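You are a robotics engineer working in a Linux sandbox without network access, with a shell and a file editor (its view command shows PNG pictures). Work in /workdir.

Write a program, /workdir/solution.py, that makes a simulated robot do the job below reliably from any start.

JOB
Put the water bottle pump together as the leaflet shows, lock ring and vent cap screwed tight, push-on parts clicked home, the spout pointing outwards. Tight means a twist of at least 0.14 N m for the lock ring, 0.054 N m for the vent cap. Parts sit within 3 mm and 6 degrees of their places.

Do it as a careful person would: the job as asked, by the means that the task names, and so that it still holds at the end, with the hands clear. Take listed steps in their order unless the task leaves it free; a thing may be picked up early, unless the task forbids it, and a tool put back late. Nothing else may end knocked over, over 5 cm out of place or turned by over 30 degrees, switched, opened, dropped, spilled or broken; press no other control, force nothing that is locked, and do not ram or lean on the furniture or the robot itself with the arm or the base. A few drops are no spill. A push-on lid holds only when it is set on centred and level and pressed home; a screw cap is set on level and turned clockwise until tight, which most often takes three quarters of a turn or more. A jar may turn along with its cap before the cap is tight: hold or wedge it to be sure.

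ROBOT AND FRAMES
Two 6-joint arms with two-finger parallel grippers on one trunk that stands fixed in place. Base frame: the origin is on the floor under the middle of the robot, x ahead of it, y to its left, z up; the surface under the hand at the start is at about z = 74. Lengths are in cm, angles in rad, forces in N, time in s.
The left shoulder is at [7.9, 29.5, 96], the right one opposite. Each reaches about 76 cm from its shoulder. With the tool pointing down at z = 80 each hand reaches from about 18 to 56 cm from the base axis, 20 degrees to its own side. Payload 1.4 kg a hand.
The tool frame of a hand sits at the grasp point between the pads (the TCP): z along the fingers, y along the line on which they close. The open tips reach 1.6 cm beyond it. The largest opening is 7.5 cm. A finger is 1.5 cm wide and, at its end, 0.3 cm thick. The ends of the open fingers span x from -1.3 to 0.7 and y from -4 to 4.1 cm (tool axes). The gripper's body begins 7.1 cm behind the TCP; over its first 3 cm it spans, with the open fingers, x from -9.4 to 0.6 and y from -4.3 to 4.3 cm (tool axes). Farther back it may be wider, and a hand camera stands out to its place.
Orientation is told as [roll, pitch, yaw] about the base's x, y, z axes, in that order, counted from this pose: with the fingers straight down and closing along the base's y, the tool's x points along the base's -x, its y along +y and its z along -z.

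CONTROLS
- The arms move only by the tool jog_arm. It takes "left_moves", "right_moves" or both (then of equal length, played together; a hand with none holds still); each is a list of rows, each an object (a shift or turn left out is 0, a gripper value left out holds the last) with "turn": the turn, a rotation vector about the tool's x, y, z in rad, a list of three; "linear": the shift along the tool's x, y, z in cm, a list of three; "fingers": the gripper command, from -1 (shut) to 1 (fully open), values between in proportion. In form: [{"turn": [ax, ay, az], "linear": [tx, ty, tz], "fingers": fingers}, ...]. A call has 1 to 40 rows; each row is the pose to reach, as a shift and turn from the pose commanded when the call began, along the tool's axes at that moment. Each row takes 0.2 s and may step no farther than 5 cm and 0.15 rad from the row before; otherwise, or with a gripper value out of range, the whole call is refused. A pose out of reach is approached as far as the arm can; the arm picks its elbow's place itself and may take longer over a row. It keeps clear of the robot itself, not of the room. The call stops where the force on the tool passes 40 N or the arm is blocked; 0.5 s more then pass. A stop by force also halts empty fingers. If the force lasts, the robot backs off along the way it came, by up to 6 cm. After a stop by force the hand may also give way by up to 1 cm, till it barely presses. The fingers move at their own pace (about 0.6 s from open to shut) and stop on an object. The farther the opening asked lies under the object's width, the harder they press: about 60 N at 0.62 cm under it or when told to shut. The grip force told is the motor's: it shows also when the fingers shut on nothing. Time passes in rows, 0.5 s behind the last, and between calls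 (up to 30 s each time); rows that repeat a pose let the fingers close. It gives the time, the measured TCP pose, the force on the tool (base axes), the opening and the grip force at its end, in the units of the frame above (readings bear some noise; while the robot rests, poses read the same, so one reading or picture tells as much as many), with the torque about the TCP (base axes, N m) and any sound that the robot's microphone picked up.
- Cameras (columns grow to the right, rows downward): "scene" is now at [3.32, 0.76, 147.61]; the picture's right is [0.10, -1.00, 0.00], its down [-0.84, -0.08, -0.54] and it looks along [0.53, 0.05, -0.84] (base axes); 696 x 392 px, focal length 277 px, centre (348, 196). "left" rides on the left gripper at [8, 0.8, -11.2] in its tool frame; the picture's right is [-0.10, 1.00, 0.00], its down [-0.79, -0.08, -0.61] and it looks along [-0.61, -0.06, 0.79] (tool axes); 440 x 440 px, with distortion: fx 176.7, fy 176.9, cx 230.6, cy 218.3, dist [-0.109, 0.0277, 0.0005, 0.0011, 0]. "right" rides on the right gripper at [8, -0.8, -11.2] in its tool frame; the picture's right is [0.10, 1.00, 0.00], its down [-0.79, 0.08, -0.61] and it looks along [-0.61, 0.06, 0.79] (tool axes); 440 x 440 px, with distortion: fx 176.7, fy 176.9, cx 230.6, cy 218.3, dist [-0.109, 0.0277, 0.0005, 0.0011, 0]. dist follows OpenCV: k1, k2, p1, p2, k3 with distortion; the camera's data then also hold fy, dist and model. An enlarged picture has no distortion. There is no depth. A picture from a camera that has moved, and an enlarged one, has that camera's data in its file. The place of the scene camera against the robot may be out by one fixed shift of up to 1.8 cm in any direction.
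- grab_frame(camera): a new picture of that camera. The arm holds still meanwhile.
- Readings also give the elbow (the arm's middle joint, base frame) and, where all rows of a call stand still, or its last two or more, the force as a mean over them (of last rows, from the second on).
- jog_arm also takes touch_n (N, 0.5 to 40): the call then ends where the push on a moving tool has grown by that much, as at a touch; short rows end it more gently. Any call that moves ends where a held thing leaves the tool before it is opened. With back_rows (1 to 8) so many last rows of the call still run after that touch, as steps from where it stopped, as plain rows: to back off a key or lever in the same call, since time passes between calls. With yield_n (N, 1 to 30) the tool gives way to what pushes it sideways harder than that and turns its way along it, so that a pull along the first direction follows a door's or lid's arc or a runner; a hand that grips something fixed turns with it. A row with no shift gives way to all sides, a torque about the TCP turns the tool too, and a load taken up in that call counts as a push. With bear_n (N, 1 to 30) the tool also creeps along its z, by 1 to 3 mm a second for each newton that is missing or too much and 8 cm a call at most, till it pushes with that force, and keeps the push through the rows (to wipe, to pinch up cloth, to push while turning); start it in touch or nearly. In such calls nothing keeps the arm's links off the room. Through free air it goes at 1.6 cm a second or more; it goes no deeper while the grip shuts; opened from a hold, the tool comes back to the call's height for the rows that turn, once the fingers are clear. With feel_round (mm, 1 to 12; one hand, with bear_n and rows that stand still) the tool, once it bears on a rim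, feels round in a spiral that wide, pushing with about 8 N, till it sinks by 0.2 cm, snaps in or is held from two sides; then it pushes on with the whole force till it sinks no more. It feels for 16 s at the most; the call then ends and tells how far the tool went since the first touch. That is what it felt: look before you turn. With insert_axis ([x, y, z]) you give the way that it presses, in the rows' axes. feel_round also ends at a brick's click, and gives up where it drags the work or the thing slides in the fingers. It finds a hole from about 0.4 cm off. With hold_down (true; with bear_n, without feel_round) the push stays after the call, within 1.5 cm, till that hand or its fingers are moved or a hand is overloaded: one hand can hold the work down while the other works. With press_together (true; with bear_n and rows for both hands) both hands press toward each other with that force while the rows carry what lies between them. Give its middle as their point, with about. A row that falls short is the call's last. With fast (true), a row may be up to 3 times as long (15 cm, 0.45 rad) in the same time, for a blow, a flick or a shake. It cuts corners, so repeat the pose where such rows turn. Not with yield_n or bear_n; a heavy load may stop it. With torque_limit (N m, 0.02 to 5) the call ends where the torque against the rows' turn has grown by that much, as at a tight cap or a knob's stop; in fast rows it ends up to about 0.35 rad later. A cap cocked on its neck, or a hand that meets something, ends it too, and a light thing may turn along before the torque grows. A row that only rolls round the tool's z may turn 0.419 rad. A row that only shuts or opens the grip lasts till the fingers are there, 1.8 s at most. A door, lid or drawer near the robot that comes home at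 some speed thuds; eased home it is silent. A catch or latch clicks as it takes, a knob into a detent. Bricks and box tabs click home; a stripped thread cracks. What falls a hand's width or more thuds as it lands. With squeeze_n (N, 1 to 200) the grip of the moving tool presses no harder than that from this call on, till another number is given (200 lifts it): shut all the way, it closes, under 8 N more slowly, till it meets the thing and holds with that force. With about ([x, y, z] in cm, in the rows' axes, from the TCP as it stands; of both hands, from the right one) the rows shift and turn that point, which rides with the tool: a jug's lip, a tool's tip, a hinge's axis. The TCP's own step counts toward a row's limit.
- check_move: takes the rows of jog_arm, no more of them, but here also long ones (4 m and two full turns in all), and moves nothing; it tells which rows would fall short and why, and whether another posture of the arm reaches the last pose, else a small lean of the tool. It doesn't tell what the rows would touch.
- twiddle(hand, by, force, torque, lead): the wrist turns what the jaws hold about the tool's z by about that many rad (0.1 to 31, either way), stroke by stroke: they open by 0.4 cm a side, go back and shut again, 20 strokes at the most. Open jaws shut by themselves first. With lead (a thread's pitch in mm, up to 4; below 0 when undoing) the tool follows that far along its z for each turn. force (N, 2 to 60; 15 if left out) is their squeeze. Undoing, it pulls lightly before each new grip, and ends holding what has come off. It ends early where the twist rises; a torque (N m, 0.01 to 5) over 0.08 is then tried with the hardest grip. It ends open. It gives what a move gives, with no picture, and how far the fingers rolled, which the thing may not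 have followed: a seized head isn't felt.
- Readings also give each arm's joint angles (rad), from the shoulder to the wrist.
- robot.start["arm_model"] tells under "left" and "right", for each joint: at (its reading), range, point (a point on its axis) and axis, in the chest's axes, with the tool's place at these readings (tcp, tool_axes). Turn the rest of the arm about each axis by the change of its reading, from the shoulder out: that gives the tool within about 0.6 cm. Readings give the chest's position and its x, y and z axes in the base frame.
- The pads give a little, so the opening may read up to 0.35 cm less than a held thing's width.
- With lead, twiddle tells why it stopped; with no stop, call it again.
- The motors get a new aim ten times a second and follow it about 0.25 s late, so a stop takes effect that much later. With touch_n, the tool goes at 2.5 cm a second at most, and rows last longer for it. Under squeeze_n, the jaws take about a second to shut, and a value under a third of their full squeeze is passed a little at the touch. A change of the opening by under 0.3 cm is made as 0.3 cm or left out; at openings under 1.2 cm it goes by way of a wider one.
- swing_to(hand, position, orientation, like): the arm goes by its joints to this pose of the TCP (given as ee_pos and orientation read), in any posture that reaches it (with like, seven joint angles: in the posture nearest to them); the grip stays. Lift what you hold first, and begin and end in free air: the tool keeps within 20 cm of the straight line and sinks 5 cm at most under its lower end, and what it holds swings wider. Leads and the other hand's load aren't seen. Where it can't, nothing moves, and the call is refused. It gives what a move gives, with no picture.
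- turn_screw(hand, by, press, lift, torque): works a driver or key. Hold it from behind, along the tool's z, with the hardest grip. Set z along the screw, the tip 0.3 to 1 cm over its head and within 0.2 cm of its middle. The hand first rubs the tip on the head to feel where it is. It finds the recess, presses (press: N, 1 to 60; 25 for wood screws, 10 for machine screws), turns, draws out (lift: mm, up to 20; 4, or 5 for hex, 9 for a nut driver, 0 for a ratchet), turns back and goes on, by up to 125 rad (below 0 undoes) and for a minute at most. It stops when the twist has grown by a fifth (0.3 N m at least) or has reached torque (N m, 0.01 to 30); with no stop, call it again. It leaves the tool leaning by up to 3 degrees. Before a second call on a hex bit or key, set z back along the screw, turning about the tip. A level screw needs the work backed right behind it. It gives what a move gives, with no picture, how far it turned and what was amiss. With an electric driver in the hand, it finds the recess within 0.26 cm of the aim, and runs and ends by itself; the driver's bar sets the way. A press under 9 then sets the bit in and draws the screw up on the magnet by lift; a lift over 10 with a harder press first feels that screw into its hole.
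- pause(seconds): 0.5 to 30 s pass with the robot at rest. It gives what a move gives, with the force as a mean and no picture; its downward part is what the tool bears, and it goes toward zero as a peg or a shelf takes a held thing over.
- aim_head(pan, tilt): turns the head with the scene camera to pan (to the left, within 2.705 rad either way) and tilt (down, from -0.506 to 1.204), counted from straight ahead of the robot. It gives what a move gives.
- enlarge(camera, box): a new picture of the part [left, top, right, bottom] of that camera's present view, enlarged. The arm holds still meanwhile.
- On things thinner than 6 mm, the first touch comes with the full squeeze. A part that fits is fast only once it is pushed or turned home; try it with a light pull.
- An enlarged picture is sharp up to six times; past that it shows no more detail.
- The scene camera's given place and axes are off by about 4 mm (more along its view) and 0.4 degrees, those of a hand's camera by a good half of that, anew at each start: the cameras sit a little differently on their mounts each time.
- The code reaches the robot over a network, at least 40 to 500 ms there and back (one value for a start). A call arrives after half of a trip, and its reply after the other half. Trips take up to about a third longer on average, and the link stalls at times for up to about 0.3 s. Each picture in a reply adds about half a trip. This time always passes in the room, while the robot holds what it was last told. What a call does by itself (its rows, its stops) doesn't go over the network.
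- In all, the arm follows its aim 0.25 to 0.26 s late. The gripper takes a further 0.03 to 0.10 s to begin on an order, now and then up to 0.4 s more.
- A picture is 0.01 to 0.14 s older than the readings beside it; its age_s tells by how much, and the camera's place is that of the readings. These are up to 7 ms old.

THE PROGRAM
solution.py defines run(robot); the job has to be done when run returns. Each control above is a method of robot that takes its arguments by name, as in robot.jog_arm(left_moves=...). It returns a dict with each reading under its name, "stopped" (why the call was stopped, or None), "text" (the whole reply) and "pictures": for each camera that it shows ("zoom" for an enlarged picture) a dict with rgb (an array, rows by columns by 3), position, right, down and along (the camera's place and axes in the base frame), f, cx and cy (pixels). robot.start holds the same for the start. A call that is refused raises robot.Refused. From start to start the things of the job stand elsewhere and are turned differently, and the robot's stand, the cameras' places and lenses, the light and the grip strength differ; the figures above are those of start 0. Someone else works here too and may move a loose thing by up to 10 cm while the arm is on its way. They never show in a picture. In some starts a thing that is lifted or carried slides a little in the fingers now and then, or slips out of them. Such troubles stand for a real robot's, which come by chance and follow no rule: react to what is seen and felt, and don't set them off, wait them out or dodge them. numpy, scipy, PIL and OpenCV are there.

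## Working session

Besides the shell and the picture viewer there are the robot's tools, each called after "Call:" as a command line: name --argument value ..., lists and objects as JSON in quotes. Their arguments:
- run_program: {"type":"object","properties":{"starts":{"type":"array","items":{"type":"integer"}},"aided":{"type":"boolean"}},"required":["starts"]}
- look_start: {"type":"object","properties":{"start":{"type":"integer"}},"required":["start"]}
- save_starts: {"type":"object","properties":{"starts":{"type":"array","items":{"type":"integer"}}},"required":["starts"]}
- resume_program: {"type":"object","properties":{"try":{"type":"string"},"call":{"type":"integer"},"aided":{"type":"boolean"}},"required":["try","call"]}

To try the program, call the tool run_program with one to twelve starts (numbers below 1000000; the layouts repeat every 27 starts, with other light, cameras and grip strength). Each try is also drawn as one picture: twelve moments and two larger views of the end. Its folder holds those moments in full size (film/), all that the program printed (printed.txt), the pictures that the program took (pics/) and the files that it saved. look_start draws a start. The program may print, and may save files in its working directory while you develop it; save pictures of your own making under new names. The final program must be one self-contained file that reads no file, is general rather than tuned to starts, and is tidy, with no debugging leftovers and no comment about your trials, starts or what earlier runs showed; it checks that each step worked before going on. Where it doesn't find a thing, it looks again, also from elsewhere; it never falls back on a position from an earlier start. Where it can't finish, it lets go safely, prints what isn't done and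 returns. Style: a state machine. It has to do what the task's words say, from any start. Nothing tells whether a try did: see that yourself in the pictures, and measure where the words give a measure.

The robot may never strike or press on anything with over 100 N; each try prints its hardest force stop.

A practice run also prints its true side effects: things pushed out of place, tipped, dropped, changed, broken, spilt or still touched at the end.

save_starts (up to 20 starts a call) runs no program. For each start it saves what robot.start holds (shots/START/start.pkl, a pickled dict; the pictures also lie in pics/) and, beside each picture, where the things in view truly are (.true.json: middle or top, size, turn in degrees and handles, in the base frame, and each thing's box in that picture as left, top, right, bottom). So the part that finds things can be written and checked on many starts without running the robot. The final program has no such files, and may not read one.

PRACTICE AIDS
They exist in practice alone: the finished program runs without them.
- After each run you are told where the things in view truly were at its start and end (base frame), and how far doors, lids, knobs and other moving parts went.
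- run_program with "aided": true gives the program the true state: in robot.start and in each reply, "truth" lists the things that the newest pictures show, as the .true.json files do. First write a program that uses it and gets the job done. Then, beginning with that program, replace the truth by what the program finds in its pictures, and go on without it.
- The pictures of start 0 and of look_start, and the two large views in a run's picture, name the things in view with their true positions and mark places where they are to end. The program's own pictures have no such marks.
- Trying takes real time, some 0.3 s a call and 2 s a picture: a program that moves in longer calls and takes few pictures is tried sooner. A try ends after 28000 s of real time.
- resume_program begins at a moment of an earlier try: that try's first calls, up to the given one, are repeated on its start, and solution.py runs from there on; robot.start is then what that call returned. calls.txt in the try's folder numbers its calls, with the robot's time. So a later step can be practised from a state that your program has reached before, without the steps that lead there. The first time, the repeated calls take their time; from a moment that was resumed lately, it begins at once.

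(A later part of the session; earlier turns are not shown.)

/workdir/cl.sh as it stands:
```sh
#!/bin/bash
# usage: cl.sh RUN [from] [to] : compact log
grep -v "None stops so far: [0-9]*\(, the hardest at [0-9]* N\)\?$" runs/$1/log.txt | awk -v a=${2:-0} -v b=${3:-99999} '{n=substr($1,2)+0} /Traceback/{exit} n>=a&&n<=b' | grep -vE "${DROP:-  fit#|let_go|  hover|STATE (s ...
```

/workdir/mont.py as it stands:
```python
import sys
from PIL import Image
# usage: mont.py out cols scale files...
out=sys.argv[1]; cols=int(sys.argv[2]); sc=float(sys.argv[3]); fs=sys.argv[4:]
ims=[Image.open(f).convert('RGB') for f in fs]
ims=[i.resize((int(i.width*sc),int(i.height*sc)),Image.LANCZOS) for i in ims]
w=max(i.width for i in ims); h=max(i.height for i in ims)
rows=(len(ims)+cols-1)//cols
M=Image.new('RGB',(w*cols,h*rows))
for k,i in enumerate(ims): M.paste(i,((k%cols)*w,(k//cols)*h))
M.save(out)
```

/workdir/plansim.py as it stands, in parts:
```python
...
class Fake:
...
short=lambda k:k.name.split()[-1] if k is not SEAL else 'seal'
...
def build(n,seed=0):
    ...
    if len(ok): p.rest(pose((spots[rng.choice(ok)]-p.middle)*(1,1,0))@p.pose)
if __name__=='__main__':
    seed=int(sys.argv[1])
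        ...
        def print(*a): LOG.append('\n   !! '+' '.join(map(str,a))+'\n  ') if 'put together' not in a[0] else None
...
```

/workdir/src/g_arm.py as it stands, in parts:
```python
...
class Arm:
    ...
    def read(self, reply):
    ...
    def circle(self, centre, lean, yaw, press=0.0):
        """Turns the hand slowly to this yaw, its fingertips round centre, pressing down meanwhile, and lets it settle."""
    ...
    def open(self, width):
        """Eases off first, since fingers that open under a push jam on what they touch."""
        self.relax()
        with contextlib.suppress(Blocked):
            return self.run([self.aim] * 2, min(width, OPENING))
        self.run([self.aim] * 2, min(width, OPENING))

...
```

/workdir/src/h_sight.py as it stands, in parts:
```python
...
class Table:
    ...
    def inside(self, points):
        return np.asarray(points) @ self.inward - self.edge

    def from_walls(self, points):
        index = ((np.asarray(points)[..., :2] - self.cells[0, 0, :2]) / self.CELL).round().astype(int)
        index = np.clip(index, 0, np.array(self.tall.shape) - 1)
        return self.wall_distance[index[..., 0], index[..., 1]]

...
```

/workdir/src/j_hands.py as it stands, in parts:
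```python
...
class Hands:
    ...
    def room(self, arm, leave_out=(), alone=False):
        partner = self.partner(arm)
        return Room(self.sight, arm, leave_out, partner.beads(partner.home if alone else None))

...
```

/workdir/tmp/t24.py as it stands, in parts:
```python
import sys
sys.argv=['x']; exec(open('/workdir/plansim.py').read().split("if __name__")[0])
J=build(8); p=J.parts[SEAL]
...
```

View /workdir/tmp/m.png

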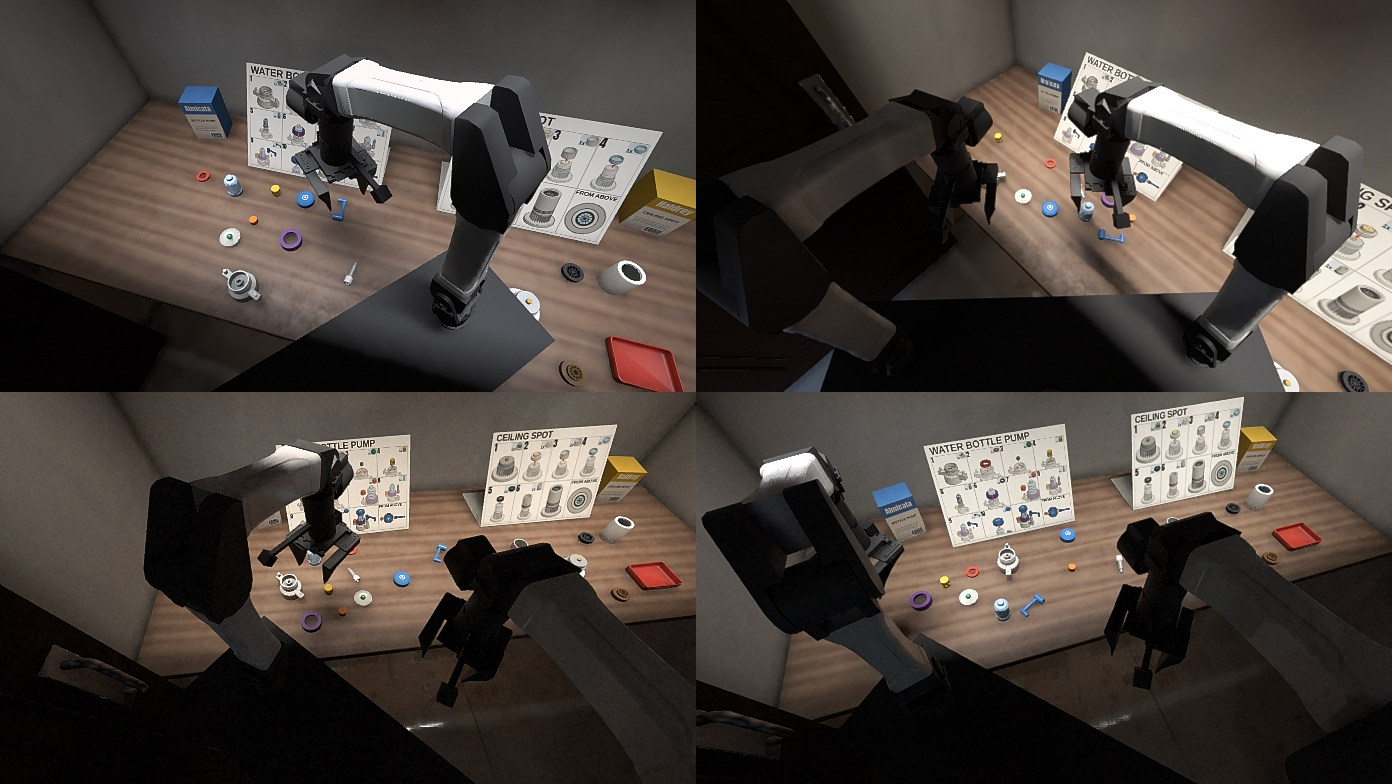

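```bash
cd /workdir && cat > tmp/map.py <<'E'
import sys; sys.argv=['x']
exec(open('/workdir/plansim.py').read().split("if __name__")[0])
ims=[]
for n in (20,25,13,26):
    J=build(n); tb=J.sight.table
    xs=np.arange(95,5,-.2); ys=np.arange(70,-50,-.2)
    P=np.array([(x,y,74) for x in xs for y in ys])
    ins=tb.inside(P).reshape(len(xs),-1); w=tb.from_walls(P).reshape(len(xs),-1)
    im=np.full(ins.shape+(3,),40,np.uint8); im[ins>0]=(120,160,190); im[w<1]=(255,255,255)
    px=lambda p:(int((70-p[1])*5),int((95-p[0])*5))
    for c in J.room(J.arms[0]).columns: cv2.circle(im,px(c),int(c[2]*5),(0,0,255),1)
    for k,p in J.parts.items(): cv2.putText(im,short(k),px(p.middle),0,.35,(0,0,0))
    for a in J.arms:
        for r in (25,49,56,67): cv2.circle(im,px(a.chain.points[0]),r*5,(0,255,0) if a.sign>0 else (255,100,0),1)
    ims.append(im); print(n,[a.chain.points[0].round(1) for a in J.arms],J.arms[0].chain.points[1],abs(J.arms[0].chain.links),J.arms[0].chain.low,J.arms[0].chain.high,J.arms[0].chain.wrist_in_tool)
cv2.imwrite('tmp/m.png',np.vstack([np.hstack(ims[:2]),np.hstack(ims[2:])]))
E
python tmp/map.py; sed -n 1,110p src/h_sight.py
```

```text
20 [array([ 6. , 30. , 91.9]), array([  6. , -30. ,  91.9])] [ 8.01 30.01 96.  ] [26.4  25.22  7.4 ] [-2.58 -1.54  0.03 -1.54  0.03 -2.06] [3.02 2.06 3.05 1.54 3.11 2.06] [ -4.4    0.   -16.63]
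25 [array([ 6. , 30. , 91.9]), array([  6. , -30. ,  91.9])] [ 8.   30.   96.01] [26.4  25.23  7.4 ] [-2.58 -1.54  0.03 -1.54  0.03 -2.06] [3.02 2.06 3.05 1.54 3.11 2.06] [ -4.39  -0.   -16.63]
13 [array([ 6. , 30. , 91.9]), array([  6. , -30. ,  91.9])] [ 7.99 29.98 96.  ] [26.4  25.22  7.39] [-2.58 -1.54  0.03 -1.54  0.03 -2.06] [3.02 2.06 3.05 1.54 3.11 2.06] [ -4.4    0.01 -16.63]
26 [array([ 6. , 30. , 91.9]), array([  6. , -30. ,  91.9])] [ 7.99 29.99 96.01] [26.4  25.22  7.4 ] [-2.58 -1.54  0.03 -1.54  0.03 -2.06] [3.02 2.06 3.05 1.54 3.11 2.06] [ -4.39   0.01 -16.63]


# ---------------------------------------------------------------- seeing

class Head:
    """The scene camera."""

    side = "scene"

    def __init__(self, link, belief):
        link.call("aim_head", pan=0.0, tilt=1.03)
        self.lens = {k: v for k, v in link.call("grab_frame", camera="scene")["pictures"]["scene"].items() if k != "rgb"}
        self.errors, self.wood = np.zeros(6), np.zeros(3)
        belief.start(self, variance([1.0] * 3, [0.007] * 3))

    def believed(self, told=None):
        return nudged(camera_frame(self.lens) if told is None else told, self.errors)

    def terms(self, point):
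        return [(self, lever(self.believed()[:3, 3], point))]

    def correct(self, step):
        self.errors += step


def tints(rgb):
    """log(red / green), log(blue / green) and log brightness of each pixel."""
    logs = np.log(cv2.GaussianBlur(rgb.astype(np.float32), (0, 0), 0.6) + 8)
    return np.dstack([logs[..., 0] - logs[..., 1], logs[..., 2] - logs[..., 1], logs.max(2)])


def likeness(tint, kind):
    """How far tints go towards a kind's colour and beside it, as shares of that colour."""
    a, b = kind.colour / (kind.colour @ kind.colour)
    return tint[..., :2] @ (a, b), abs(tint[..., :2] @ (b, -a))


class Table:
    """The table top in a picture of the scene camera: its colour, its near edge and what stands tall on it."""

    CELL = 0.5
    TALL = 28.0
    NEAREST = 21.0      # the robot's plate hides what is nearer

    def __init__(self, view, screens):
        x, y = np.meshgrid(np.arange(8, 100, self.CELL), np.arange(-80, 80, self.CELL), indexing="ij")
        self.cells = np.dstack([x, y, np.full_like(x, TABLE)])
        pixels = view.project(self.cells)
        coarse = hidden(screens, self.cells[::2, ::2].reshape(-1, 3), view.eye).reshape(x[::2, ::2].shape)
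        covered = ndimage.binary_dilation(coarse, iterations=2).repeat(2, 0).repeat(2, 1)
        seen = view.inside(pixels) & ~covered & ((x > self.NEAREST) | (abs(y) > 48))
        top = view.sample(tints(view.rgb), pixels)
        self.middle = self.cells[seen & (abs(x - 46) < 12) & (abs(y) < 36)]
        top -= self.wood(view)
        self.inward, self.edge = self.near_edge(top[..., 2], seen & (abs(y) < 48))
        foreign = (np.hypot(top[..., 0], top[..., 1]) > 0.11) & seen & (self.inside(self.cells) > 6)
        foreign = ndimage.uniform_filter(foreign.astype(float), 5) > 0.5
        foreign = ndimage.binary_fill_holes(foreign)
        core = ndimage.distance_transform_edt(np.pad(foreign, 12, mode="edge"))[12:-12, 12:-12] * self.CELL > 5.5
        self.tall = ndimage.binary_propagation(core, mask=foreign & (ndimage.distance_transform_edt(~core) * self.CELL < 8))
        self.small = foreign & ~self.tall & (top[..., 2] > -0.5)
        self.wall_distance = ndimage.distance_transform_edt(~self.tall) * self.CELL

    def wood(self, view):
        """The tint that the table top has in a picture."""
        pixels = view.project(self.middle[None, ::3])
        top = view.sample(tints(view.rgb), pixels)[view.inside(pixels)]
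        return np.median(top[top[:, 2] >= np.percentile(top[:, 2], 30)], axis=0)

    def near_edge(self, light, seen):
        """The innermost of the sharp straight steps from dark to light, as a direction and a distance."""
        slope = np.dstack(np.gradient(light))[seen]
        found = [(0.62, self.NEAREST, 0.0)]
        for angle in np.radians(np.arange(-56, 57)):
            d = ((self.cells[seen] @ heading(angle) + 100) / self.CELL).astype(int)
            count = np.bincount(d)
            step = np.bincount(d, np.clip(slope @ heading(angle)[:2] / 0.12, -1, 1)) / np.maximum(count, 90)
            distance = (np.arange(len(step)) + 0.5) * self.CELL - 100
            step[distance > 40] = 0
            found += [(step[i], distance[i], angle) for i in np.flatnonzero(step == ndimage.maximum_filter1d(step, 7))]
        best, _, angle = max(found)
        return heading(angle), max(d for step, d, a in found if abs(a - angle) < 0.02 and step >= 0.9 * best)

    def inside(self, points):
        return np.asarray(points) @ self.inward - self.edge

    def from_walls(self, points):
        index = ((np.asarray(points)[..., :2] - self.cells[0, 0, :2]) / self.CELL).round().astype(int)
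        index = np.clip(index, 0, np.array(self.tall.shape) - 1)
        return self.wall_distance[index[..., 0], index[..., 1]]

    def account_for(self, view, parts):
        """Makes columns (x, y, radius, top) of the small things that are none of the parts."""
        outlines = [apply(part.pose, part.skin()) for part in parts]
        self.edge = min([self.edge] + [(p @ self.inward).min() - 1.5 for p in outlines])
        shadows = np.vstack([view.eye + (p - view.eye) * (TABLE - view.eye[2]) / (p[:, 2:] - view.eye[2])
                             for p in outlines])
        labels, count = ndimage.label(ndimage.binary_closing(self.small, iterations=2))
        self.strangers = np.zeros((0, 4))
        for i in range(count):
            cells = self.cells[labels == i + 1]
            centre = cells.mean(0)
            if len(cells) > 12 and np.linalg.norm(shadows - centre, axis=1).min() > 3.5:
                radius = min(np.linalg.norm(cells - centre, axis=1).max(), 8) + 0.5
                self.strangers = np.vstack([self.strangers, (*centre[:2], radius, TABLE + min(1.3 * radius, 8))])

    def spots(self, view, kind, raised):
        """Places on the table that have the colour of this kind of part, the likeliest first."""
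        t = tints(view.rgb) - self.wood(view)
        along, across = likeness(t, kind)
```

View /workdir/tmp/m.png

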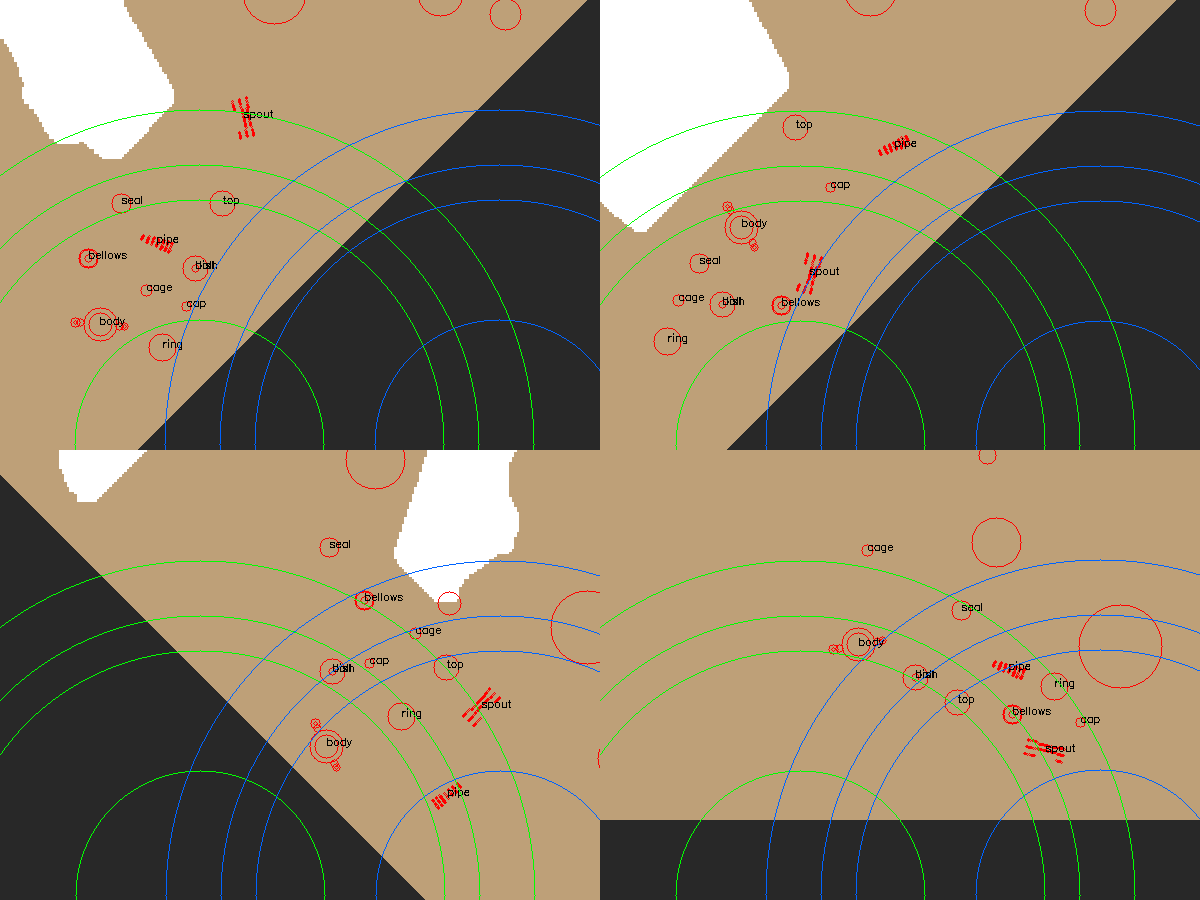

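```bash
cd /workdir && DROP="  fit#" ./cl.sh 041_start22 30 75; ls runs/041_start22 runs/041_start22/film; python - <<'E'
import pickle,numpy as np
np.set_printoptions(precision=2,suppress=True,linewidth=200)
R=pickle.load(open('/workdir/runs/041_start22/rec.pkl','rb'))
for n,name,k,r,a in R:
    if 44<=n<=56: print(n,name,k,r['right_ee_pos'],r['right_orientation'],r['right_width'],r['right_grip_force'],r['time_s'],r['stopped'])
E
ls runs/041_start22/pics | awk -F_ '$1>=44 && $1<=66' | tr '\n' ' '
```

```text
32 calibrate right -> True
32 parts [('ring', [41, -15]), ('dish', [46, 9]), ('ball', [46, 9]), ('cage', [45, 19]), ('ring', [54, 24]), ('cap', [34, -14]), ('top', [40, -2]), ('
32 STATE survey seal ring
38 STATE fetch seal ring
38 move pump body 
38 take pump body right 0.40
42 hover r 1 calls; miss [-0.07  0.04  0.02] [ 0.7 -0.1  0.1] up 25 lag [  5  24  14  -7 -11   3]
47 hover r 4 calls; miss [ 0.01 -0.12  0.01] [ 0.6 -0.2 -0.3] up 26 lag [  1  17   9 -14  -9   4]
48 descend [-0.26  0.05 -0.58 -0.81  0.81  0.21] F [-13.  -3.  -0.   5.  -5.   2.]
50 put_down right 
51 REPLY jog_arm stopped in row 5 (right hand): the held thing left the tool;  stopped in row 5 (right hand): the held thing left the tool; the comman
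51 TROUBLE Blocked('the right arm stopped in row 5 (right hand): the held thing left the tool; ') run < follow < travel < put_down < move < station < 
51 STATE recover seal ring
55 STATE survey seal ring
63 search pump body   -> False
63 search riser pipe   -> False
63 seek pump body
69 search pump body     -> False
73 search pump body    -> False
runs/041_start22:
calls.txt
cp
film
film.png
log.txt
ov
pics
printed.txt
rec.pkl
solution.py

runs/041_start22/film:
00_0s.png
01_14s.png
02_35s.png
03_61s.png
04_81s.png
05_97s.png
06_123s.png
07_147s.png
08_174s.png
09_209s.png
10_246s.png
11_280s.png
44 jog_arm {} [53.17, -4.96, 81.32] [0.023, 0.455, -1.299] 6.7 0.0 60.7 None
45 jog_arm {} [53.06, -5.02, 81.82] [0.026, 0.455, -1.298] 6.7 0.1 63.3 None
46 jog_arm {} [53.28, -4.96, 81.53] [0.037, 0.456, -1.294] 6.7 0.0 65.6 None
47 jog_arm {} [53.33, -5.01, 81.76] [0.035, 0.457, -1.295] 6.7 0.1 68.2 None
48 jog_arm {} [52.73, -5.17, 79.89] [-0.007, 0.456, -1.314] 6.7 0.0 69.5 None
49 jog_arm {'squeeze_n': 30} [52.76, -5.16, 79.89] [-0.007, 0.457, -1.314] 4.81 27.0 71.5 None
50 jog_arm {} [52.51, -6.22, 82.4] [-0.044, 0.445, -1.331] 4.81 26.6 73.4 None
51 jog_arm {} [49.55, -7.82, 85.83] [0.051, 0.375, -1.033] 0.17 0.0 76.2 stopped in row 5 (right hand): the held thing left the tool; the commanded pose is now the measured one
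52 swing_to {'hand': 'right', 'position': [49.554694982254034, -7.833317589842011, 85.82808061391022], 'orientation': [0.05081502095597229, 0.3748018432649718, -1.0334274274591675], 'like': [0.26386945142109985, 1.0590330204377818, 0.0, 0.8260265885149525, 1.3101519918590938, 1.1962673801843935, 1.2965287305135935]} [49.56, -7.84, 85.82] [0.051, 0.375, -1.035] 0.0 43.7 77.0 None
53 jog_arm {} [30.97, -38.98, 103.6] [0.01, -0.349, -0.367] 0.0 44.0 80.6 None
54 jog_arm {} [31.04, -38.96, 103.5] [0.007, -0.349, -0.354] 0.0 43.8 81.9 None
55 jog_arm {} [31.05, -38.93, 103.51] [0.007, -0.349, -0.353] 1.19 0.1 83.1 None
044_zoom.json 044_zoom.png 047_zoom.json 047_zoom.png 050_zoom.json 050_zoom.png 
```

```bash
cd /workdir && ls runs/041_start22/pics | tr '\n' ' ' | cut -c1-900; python - <<'E'
import cv2,numpy as np,glob
fs=sorted(glob.glob('/workdir/runs/041_start22/film/*'))
print([cv2.imread(f).shape for f in fs][:2])
E
python mont.py tmp/m.png 3 0.75 runs/041_start22/film/0[345]* runs/041_start22/pics/0{44,47,50}_zoom.png; grep -n "fit#" runs/041_start22/log.txt | awk -F'[][ ]' '$2>=55 && $2<=63' | cut -c1-110
```

```text
000_left.json 000_left.png 000_right.json 000_right.png 000_scene.json 000_scene.png 002_scene.json 002_scene.png 006_zoom.json 006_zoom.png 007_zoom.json 007_zoom.png 008_zoom.json 008_zoom.png 009_zoom.json 009_zoom.png 010_zoom.json 010_zoom.png 011_zoom.json 011_zoom.png 012_zoom.json 012_zoom.png 015_zoom.json 015_zoom.png 016_zoom.json 016_zoom.png 017_zoom.json 017_zoom.png 019_zoom.json 019_zoom.png 022_zoom.json 022_zoom.png 024_zoom.json 024_zoom.png 027_zoom.json 027_zoom.png 031_zoom.json 031_zoom.png 032_zoom.json 032_zoom.png 033_zoom.json 033_zoom.png 035_zoom.json 035_zoom.png 038_zoom.json 038_zoom.png 040_zoom.json 040_zoom.png 041_zoom.json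 041_zoom.png 042_zoom.json 042_zoom.png 043_zoom.json 043_zoom.png 044_zoom.json 044_zoom.png 047_zoom.json 047_zoom.png 050_zoom.json 050_zoom.png 067_zoom.json 067_zoom.png 068_zoom.json 068_zoom.png 069_zoom.json 069_zoom.png 070
[(400, 640, 3), (400, 640, 3)]
69:[57 83]   fit#41 s seal ring 0.78 182 [ 0.07 -0.03 -0.18] [0.1 0.  0.1]
70:[58 83]   fit#42 s dish 0.71 144 [-0.14 -0.04  0.22] [ 0.1 -0.4 -0.1]
71:[58 83]   fit#43 s valve cage 0.80 109 [-0.01  0.    0.01] [ 0. -0. -0.]
72:[58 83]   fit#44 s lock ring 0.91 161 [-0.11 -0.05  0.17] [ 0.2 -0.2 -0.3]
73:[58 83]   fit#45 s vent cap 0.89 49 [ 0.02 -0.01 -0.05] [-0.  -0.1  0. ]
74:[58 83]   fit#46 s press top 0.92 199 [-0.04  0.01  0.11] [ 0.  -0.2  0.1]
75:[59 83]   fit#47 s spout 0.73 135 [ 0.06 -0.02 -0.09] [-0.3  0.1 -0. ]
76:[59 83]   fit#48 s bellows 0.82 261 [-0.13  0.05  0.16] [-0.  -0.1  0.6]
77:[59 83]   fit#49 s riser pipe 0.22 112 [-0.51  0.24  0.01] [-0.  -0.   1.9]
```

View /workdir/tmp/m.png

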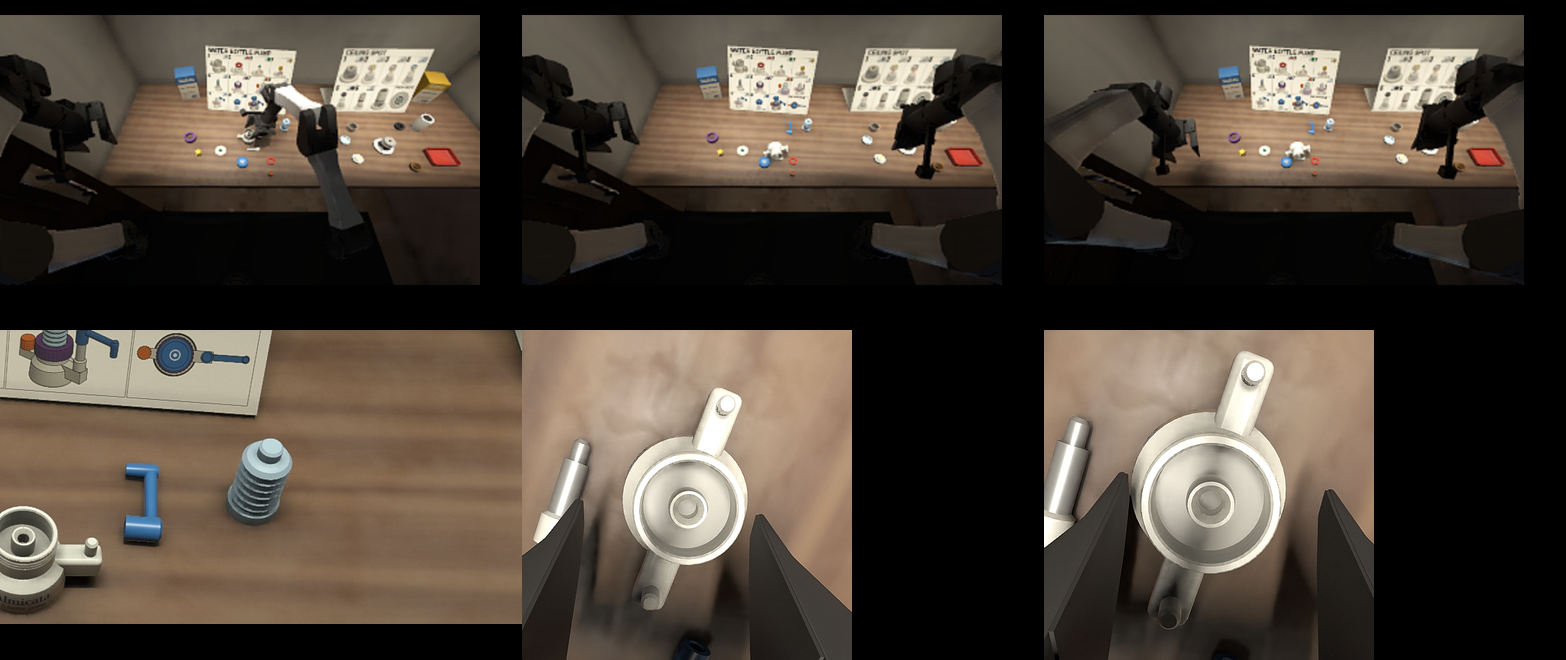

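```bash
cd /workdir && ls runs/041_start22/pics/*.png | awk -F/ '{print $4}' | tail -40 | tr '\n' ' '; python mont.py tmp/m.png 3 1.0 $(ls runs/041_start22/pics/*.png | awk -F/ '{n=substr($4,1,3)+0} n>=67 && n<=84' | head -9); sed -n 110,365p src/h_sight.py
```

```text
248_zoom.png 249_zoom.png 251_zoom.png 253_zoom.png 254_zoom.png 255_zoom.png 256_zoom.png 257_zoom.png 259_zoom.png 260_zoom.png 261_zoom.png 264_zoom.png 265_zoom.png 267_zoom.png 268_zoom.png 269_zoom.png 270_zoom.png 271_zoom.png 272_zoom.png 275_zoom.png 276_zoom.png 277_zoom.png 279_zoom.png 280_zoom.png 281_zoom.png 283_zoom.png 284_zoom.png 285_zoom.png 286_zoom.png 287_zoom.png 288_zoom.png 290_zoom.png 291_zoom.png 292_zoom.png 293_zoom.png 294_zoom.png 295_zoom.png 298_zoom.png 299_zoom.png 300_zoom.png         along, across = likeness(t, kind)
        white = norm(kind.colour) < 0.25
        match = (along > 0.55) & (along < 1.7) & (across < 0.42 * along) & (t[..., 2] > (-0.45 if white else -1.1))
        labels, _ = ndimage.label(ndimage.binary_closing(match, iterations=2) | match)
        found = []
        for i, box in enumerate(ndimage.find_objects(labels)):
            rows, columns = np.nonzero(labels[box] == i + 1)
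            if not 4 <= len(rows) <= 4000:
                continue
            pixels = np.c_[columns + box[1].start, rows + box[0].start]
            place = view.on_plane(pixels.mean(0), TABLE + raised + min(kind.middle[2], kind.width / 2))
            if self.inside(place) < -10 or self.from_walls(place) == 0 or place[0] > 85 or abs(place[1]) > 65:
                continue
            size = 4 * np.sqrt(np.linalg.eigvalsh(np.cov(pixels.T)) + 0.3) * norm(place - view.eye) / view.f
            colour = np.median(t[pixels[:, 1], pixels[:, 0], :2], axis=0)
            miss = norm(np.log(size / (kind.across, 1.7 * kind.radius))) + norm(colour - kind.colour) / norm(kind.colour)
            found.append((miss, place))
        return [place for miss, place in sorted(found, key=lambda f: f[0]) if miss < 2]


class Sight:
    """Takes pictures, fits parts to them and hands the results to the belief."""

    def __init__(self, link, belief, parts):
        self.link, self.belief, self.parts = link, belief, parts
        self.head = Head(link, belief)
        self.table, self.sure_of_ends = None, 0.0

    def zoom(self, camera, point=None, radius=0.0):
        """An enlarged picture round a point; without one, the camera's whole view."""
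        lens = camera.lens
        size = np.array([696, 392] if camera is self.head else [440, 440])
        centre, half = size / 2, size / 2
        if point is not None:
            c = apply(inv(camera.believed()), point)
            x = c[:2] / max(c[2], 1.0)
            k1, k2 = lens.get("dist", (0, 0))[:2]
            r2 = min(x @ x, 2.0)
            half = half * np.clip(radius / norm(c) * lens["f"] / half[1], 1 / 6, 1)
            centre = np.clip(x * (1 + k1 * r2 + k2 * r2 * r2) * lens["f"] + (lens["cx"], lens["cy"]), half, size - half)
        box = np.r_[centre - half, centre + half].round().astype(int).tolist()
        view = View(self.link.call("enlarge", camera=camera.side, box=box)["pictures"]["zoom"])
        view.camera, view.frame = camera, camera.believed(view.told)
        return view

    def screens(self, camera, part=None):
        """What may hide the part from that camera."""
        screens = [(PLATE, np.eye(4))] + [screen for arm in self.link.arms for screen in arm.screens(arm is camera)]
        for other in self.parts if part else ():
            if other is not part and other.known and other not in part.fitted:
                if norm(other.middle - part.middle) < other.kind.radius + part.kind.radius + 5:
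                    screens.append((other.kind.shape, other.pose))
        return screens

    def calibrate_lens(self, arm):
        """Finds how the camera sits on the hand, from the open fingertips. Tells if it saw them."""
        view = self.zoom(arm, apply(arm.pose, -0.3 * EZ), 5.0)
        view.frame = inv(arm.reading) @ view.told
        tips = [(FINGERTIPS, np.eye(4))]
        starts = [T for d in (-0.6, 0, 0.6) for T in slide(view, tips, pose(d * unit(view.eye)), 0.8, count=1)]
        fit = max((refine(view, tips, T, spread(0.3, 0.0005)) for T in starts), key=lambda f: f.score)
        if fit.score > 0.55:
            arm.mount_error = fit.T
        return fit.score > 0.55

    def hinges(self, part):
        """The lines (point, direction), in the hand's frame, about which a held part may swing or roll."""
        by_tube = part.kind is SPOUT and part.parent.held_width < 1.4
        return [(EZ, EY)] + [(apply(part.local, TUBE), part.local[:3, 0])] * by_tube

    def freedom(self, part):
        """How far the part may have got, unseen, from where it was: a covariance in its parent's frame."""
        if part.parent is None:
            return variance(1.0, 1.0, 0, 0, 0, 0 if part.kind.round and part.upright else 0.15)
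        if isinstance(part.parent, Arm):
            swings = [np.r_[cross(axis, part.local[:3, 3] - point), axis] for point, axis in self.hinges(part)]
            return variance(0.3, 0.05, 0.3, 0.03, 0.05, 0.05) + sum(0.04 * np.outer(s, s) for s in swings)
        return variance(0.15, 0.15, 0.5, 0.08, 0.08, 0.1)

    def fit(self, view, part, reach=0.0):
        """The best fit of the part within reach of where it is believed to be."""
        view.frame = view.camera.believed(view.told)
        T, shapes, screens = part.pose, part.shapes(), self.screens(view.camera, part)
        H = self.belief.rows(part, view.camera, T[:3, 3])
        known = H @ self.belief.cov @ H.T
        turn = twice(np.eye(3) if part.parent is None else part.parent.pose[:3, :3])
        prior = np.linalg.inv(2 * known + turn @ self.freedom(part) @ turn.T + variance([0.03] * 3, [0.006] * 3))
        best = refine(view, shapes, T, prior, screens)
        reach, spin = max(reach, 3 * np.sqrt(np.trace(known[:3, :3]))), min(3 * np.sqrt(known[5, 5]), np.pi)
        if best.score < 0.72:
            starts = slide(view, shapes, T, reach + 0.5, screens)
            if part.parent is None:
                starts += [set_down(part.kind, start, view.eye) for start in starts]
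            elif isinstance(part.parent, Arm) and best.score < 0.6:
                for point, axis in self.hinges(part):
                    pivot = part.parent.pose @ pose(point)
                    starts += [pivot @ pose(R=rot(sign * angle * axis)) @ inv(pivot) @ T
                               for angle in (0.13, 0.28, 0.45) for sign in (1, -1)]
            for start in starts:
                other = refine(view, shapes, start, prior, screens, expected=T)
                best = other if other.score > best.score + 0.04 and other.count > 0.6 * best.count else best
        if spin > 0.4 and not part.kind.round:
            starts = [nudged(best.T, a * np.eye(6)[5]) for a in np.arange(-spin, spin, 0.2)]
            rough = sorted((refine(view, shapes, S, prior, screens, (4, 2), T) for S in starts), key=lambda f: -f.score)
            best = max(best, *(refine(view, shapes, f.T, prior, screens, (2, 1.3, 0.9), T) for f in rough[:4]),
                       key=lambda f: f.score)
        best.pull = (best.info + prior) @ gap(best.T, T)
        return best

    def tinted(self, view, part, T):
        """Whether the picture has the part's colour along its outline at pose T."""
        line = Outline(view, [(part.kind.shape, T)], self.screens(view.camera, part))
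        deep = 0.3 * view.f / norm(T[:3, 3] - view.eye)
        beside = line.pixels[:, None] + np.array([-deep, -4, 4, deep])[:, None] * line.across[:, None]
        along, across = likeness(view.sample(tints(view.rgb), beside) - view.camera.wood, part.kind)
        return ((along > 0.4) & (across < 0.6 * along)).any(1).mean() > 0.3

    def measure(self, view, part, reach=0.0, least=0.5):
        """Fits the part and takes the result in. Tells if the part was seen."""
        fit = self.fit(view, part, reach)
        if fit.score < least or fit.count < 25 or (isinstance(part.parent, Part) and not self.tinted(view, part, fit.T)):
            return False
        if part.kind is SEAL and isinstance(part.parent, Arm):      # squashed by the grip, its outline would mislead
            return True
        sight = part.middle - view.eye
        pixel = norm(sight) / view.f
        bias = variance([0.6 * pixel] * 3, [0.006 + 0.7 * pixel / part.kind.radius] * 3)
        bias[:3, :3] += np.outer(sight, sight) * (0.002 + 0.4 * pixel / (part.kind.width / 2)) ** 2
        A = lever(part.middle, part.pose[:3, 3])
        damp = np.linalg.inv(np.eye(6) + fit.info @ A @ bias @ A.T)
        info, pull = damp @ fit.info, damp @ fit.pull
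        H = self.belief.rows(part, view.camera, part.pose[:3, 3])
        surprise = pull @ np.linalg.solve(info + info @ H @ self.belief.cov @ H.T @ info + 1e-6 * np.eye(6), pull)
        if surprise > 25:
            part.loosen(self.freedom(part))
        self.belief.update(H, info, pull)
        return True

    def look(self, camera, part, reach=0.0, least=0.5):
        """One picture of one part."""
        points = apply(part.pose, part.skin())
        middle = (points.min(0) + points.max(0)) / 2
        view = self.zoom(camera, middle, np.linalg.norm(points - middle, axis=1).max() + 0.5 + reach)
        return self.measure(view, part, reach, least)

    def survey(self):
        view = self.zoom(self.head)
        self.table = Table(view, self.screens(self.head))
        self.head.wood = self.table.wood(view)
        return view

    def identify(self, view, part, place, screens):
        """The best fit of a part at rest near a place."""
        view.frame = view.camera.believed(view.told)
        kind, best = part.kind, Fit(None, 0.0, 0, None)
        shapes = [(kind.shape, np.eye(4))] + [(p.kind.shape, p.local) for p in self.parts if p.parent is part]
        H = self.belief.rows(Fixed, view.camera, place)
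        doubt = H @ self.belief.cov @ H.T
        rests = [np.eye(4), *kind.lying]
        for rest in rests[::-1] if kind in (PIPE, SPOUT) else rests:
            level = abs(rest[2, 2]) > 0.97
            prior = np.linalg.inv(doubt + variance(2, 2, 0.03, [0.003 if level else 0.02] * 2, 0.3))
            tries = []
            for yaw in [0] if kind.round and level else np.arange(16) * np.pi / 8:
                T = pose(R=rot(yaw * EZ)) @ rest
                T[:3, 3] += np.r_[place[:2] - apply(T, kind.middle)[:2], TABLE]
                for start in slide(view, shapes, T, 2.0 + len(part.fitted) / 4, count=2 if kind.round and level else 1):
                    tries.append(refine(view, shapes, start, prior, blurs=(7, 3.5)))
            for rough in sorted(tries, key=lambda f: -f.score)[:4]:
                fit = refine(view, shapes, rough.T, prior, screens, blurs=(3, 1.5, 1, 0.9))
                in_view = view.inside(view.project(apply(fit.T, part.skin()))).mean() > 0.9
                best = fit if fit.score > best.score and fit.count > 30 and in_view else best
            if best.score > 0.68 and kind is not SPOUT:
                break
        return best

    def tell_ends(self, view, body):
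        """The body looks much alike from both ends. Weighs how well its arms fit either way round, and turns it if need be."""
        borne = [part for part in self.parts if part.parent is body]
        if all(part.kind not in (CAP, PIPE, SPOUT) for part in borne):
            view.frame, flip = view.camera.believed(view.told), pose(R=rot(np.pi * EZ))
            screens = [*self.screens(view.camera, body), (BODY.shape[:1], body.pose), *((p.kind.shape, p.pose) for p in borne)]
            prior = np.linalg.inv(variance([0.05] * 3, 0.005, 0.005, 0.05))
            same, other = (refine(view, [(BODY.shape[1:], np.eye(4))], T, prior, screens, (2.5, 1.3, 0.9)).score
                           for T in (body.pose, body.pose @ flip))
            self.sure_of_ends = min(self.sure_of_ends + same - other, 0.6)
            if self.sure_of_ends < 0:
                body.local, self.sure_of_ends = body.local @ flip, -self.sure_of_ends

    def close_up(self, camera, place, radius, views):
        """An enlarged picture that shows this place: one of the views, or a new one."""
        for view in views:
            if view.inside(view.project(place), radius / norm(place - view.eye) * view.f):
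                return view
        views.append(self.zoom(camera, place, max(9.0, radius + 1)))
        return views[-1]

    def search(self, part, whole, views):
        """Looks for a part by its colours and its outline. Tells if it was found."""
        taken = [p for p in self.parts if p.local is not None and p.parent is None and p is not part]
        marks = [p for p in self.parts if p.parent is part and p.kind in (BALL, RING)]
        sought = [(part.kind, 0.0)] + [(p.kind, p.local[2, 3]) for p in marks]
        spots = [place for kind, raised in sought[::-1] for place in self.table.spots(whole, kind, raised)
                 if all(norm((p.middle - place)[:2]) > p.kind.across / 2 + 0.3 for p in taken)
                 and not hidden([(BODY.shape[:1], p.pose) for p in taken if p.kind is BODY], place[None], whole.eye)[0]]
        best, best_view = Fit(None, 0.52, 0, None), None
        for place in spots[:5]:
            view = self.close_up(whole.camera, place, part.kind.radius + 1.5 + len(part.fitted) / 2, views)
            fit = self.identify(view, part, place, self.screens(whole.camera))
            best, best_view = (fit, view) if fit.score > best.score else (best, best_view)
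            if best.score > 0.68:
                break
        if best_view is not None:
            part.rest(set_down(part.kind, best.T, best_view.eye), within=2.0)
            self.measure(best_view, part)
            if part.kind is BODY:
                self.sure_of_ends = 0.03
                self.tell_ends(best_view, part)
        return best_view is not None

    def find(self):
        """Checks with the scene camera where the loose parts are, and searches for those that aren't there."""
        whole, views = self.survey(), []
        loose = sorted((p for p in self.parts if p.parent is None), key=lambda p: not (p.kind is BODY and p.known))
        for part in loose:
            if part.local is not None:
                points = apply(part.pose, part.skin())
                if hidden(self.screens(self.head, part), points, whole.eye).mean() < 0.4:
                    view = self.close_up(self.head, points.mean(0), np.ptp(points, axis=0).max() / 2 + 0.5, views)
                    if not self.measure(view, part, least=0.53 if part.kind is BODY else 0.6):
                        part.local = None
                    elif part.kind is BODY:
                        self.tell_ends(view, part)
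        for part in loose:
            if part.local is None:
                self.search(part, whole, views)
        self.table.account_for(whole, [p for p in loose if p.local is not None])


class Fixed:
    """Anything that is known without error."""

    @staticmethod
    def terms(point):
        return []


def set_down(kind, T, eye=None):
    """The resting pose on the table that is nearest to T, as seen from eye or from straight above."""
    eye = T[:3, 3] + EZ if eye is None else eye
    rest = max([np.eye(4), *kind.lying], key=lambda r: r[2, :3] @ T[2, :3])
    R = T[:3, :3] @ rest[:3, :3].T
    down = pose(R=rot(EZ * np.arctan2(R[1, 0] - R[0, 1], R[0, 0] + R[1, 1]))) @ rest
    d = T[:3, 3] - eye
    down[:3, 3] = eye + d * (TABLE + rest[2, 3] - eye[2]) / d[2]
    return down
```

View /workdir/tmp/m.png

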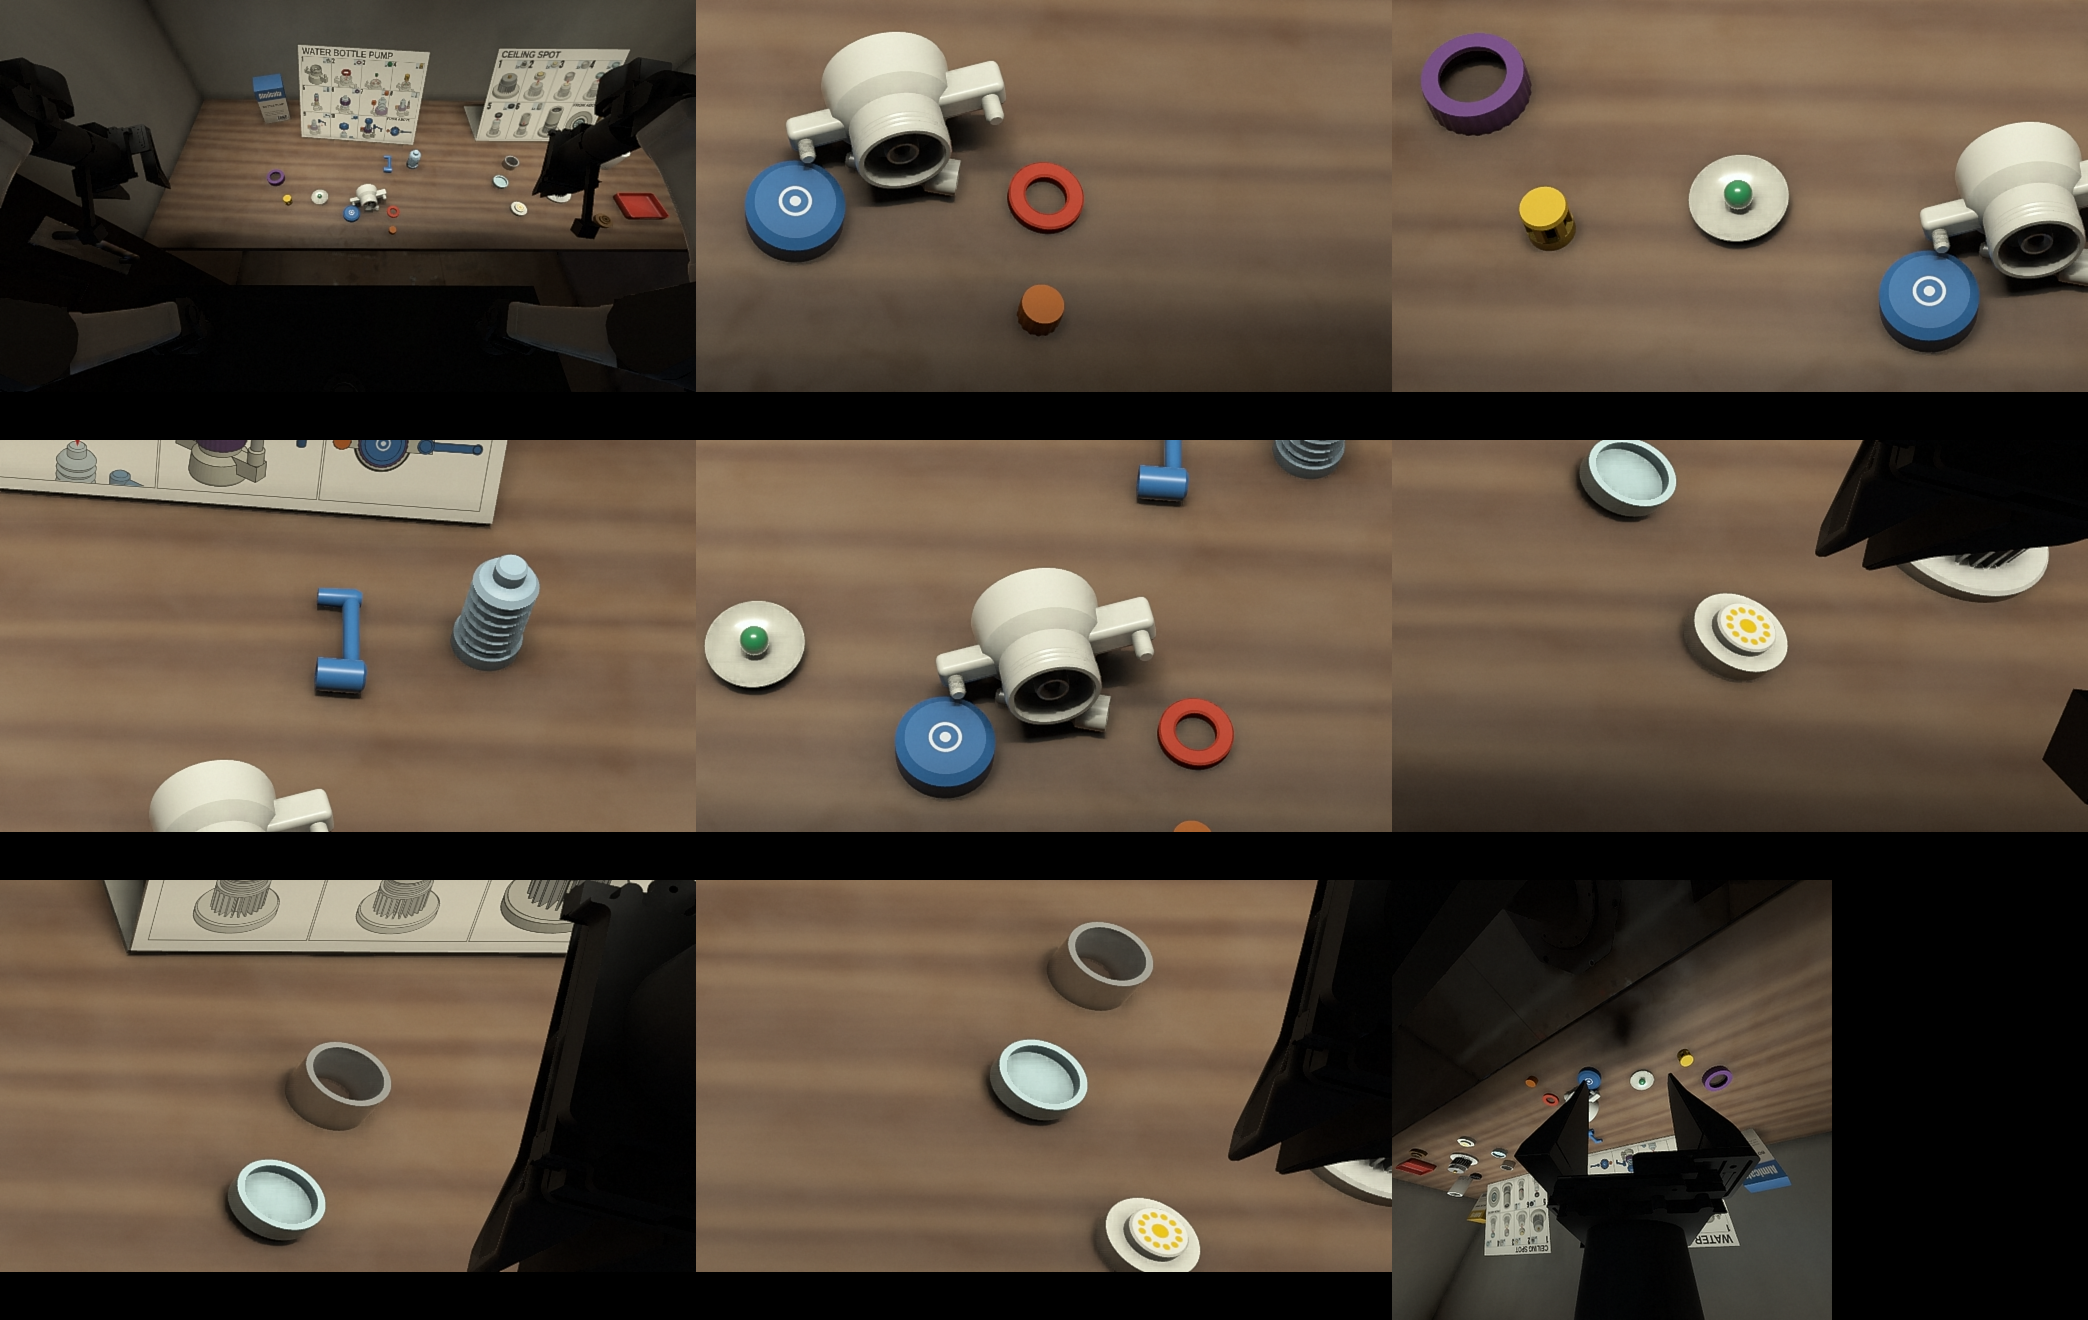

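```bash
cd /workdir && ls runs | awk -F_ '{print $1}' | uniq -c | tail -22 | tr '\n' ' '; echo; for r in runs/*/; do [ -f $r/log.txt ] && grep -n "held thing left\|thud" $r/log.txt | grep REPLY | while IFS=: read ln rest; do echo "$r $(echo $rest | cut -c1-110) :: $(head -$ln $r/log.txt | grep ' take ' | tail -1)"; done; done; grep -h "TROUBLE" runs/0{3[3-9],4}*/log.txt | sed -E 's/^\[[0-9 ]+\] TROUBLE //; s/ [a-z_]+ < .*//; s/[0-9.]+/N/g' | cut -c1-90 | sort | uniq -c | sort -rn | head -30
```

```text
      1 020       1 021       1 022       1 023       1 024       1 025       1 026       1 027       1 028       1 029       1 030       1 031       3 032       1 033       1 034       8 035       8 036       8 037       1 038       8 039       8 040       8 041 
runs/036_start12/ [1097 2015] REPLY jog_arm None heard: thud, thud :: [1094 2008]  take press top left 0.20
runs/041_start22/ [51 76] REPLY jog_arm stopped in row 5 (right hand): the held thing left the tool; the commanded pose is now t :: [38 47]  take pump body right 0.40
     18     if DNtroublesNcount(DNtroubles[-N])>TROUBLES: raise TooLong()
     10 Setback('nowhere to put the riser pipe')
      9 Setback('the pump body is nowhere to be seen') survey
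      9 Setback('the left arm fell short by N cm and N rad')
      9 Lost('the seal ring is not where it was')
      8 Lost('the pump body is not where it was')
      7 Setback('the right arm stopped: stopped in row N (right hand): the force on the tool passe
      6 Setback("the vent cap doesn't go onto its peg")
      6 Lost('the riser pipe is not where it was')
      5 Setback('no way to bring the valve cage')
      5 Lost('the vent cap is not where it was')
      4 Setback('no way to bring the seal ring')
      4 Lost('the spout is not where it was')
      4 Lost('the seal ring is not where it was') check
      3 Setback('the left arm stopped: stopped in row N (left hand): the force on the tool passed 
      3 Setback('the left arm stopped: stopped in row N (left hand): the arm was blocked; the comm
      3 Setback('no way to bring the valve ball')
      3 Setback("out of the left arm's reach")
      3 Blocked('the left arm stopped in row N (left hand): the force on the tool passed its limit
      2 Setback("the riser pipe can't be handed over as it is held")
      2 Lost('the press top is not where it was')
      1 Setback('the seal ring is nowhere to be seen') survey
      1 Setback('the right arm stopped: stopped in row N (right hand): the arm was blocked (hand o
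      1 Setback('the lock ring catches on the bellows')
      1 Setback('the left arm stopped: short by N cm and N rad')
      1 Setback('no way to bring the spout')
      1 Setback("the right arm can't go straight there")
      1 Setback("the left arm doesn't go where it is sent")
      1 Refused('it found no way there; nothing moved')
      1 Lost('the vent cap is not where it was') mend
```

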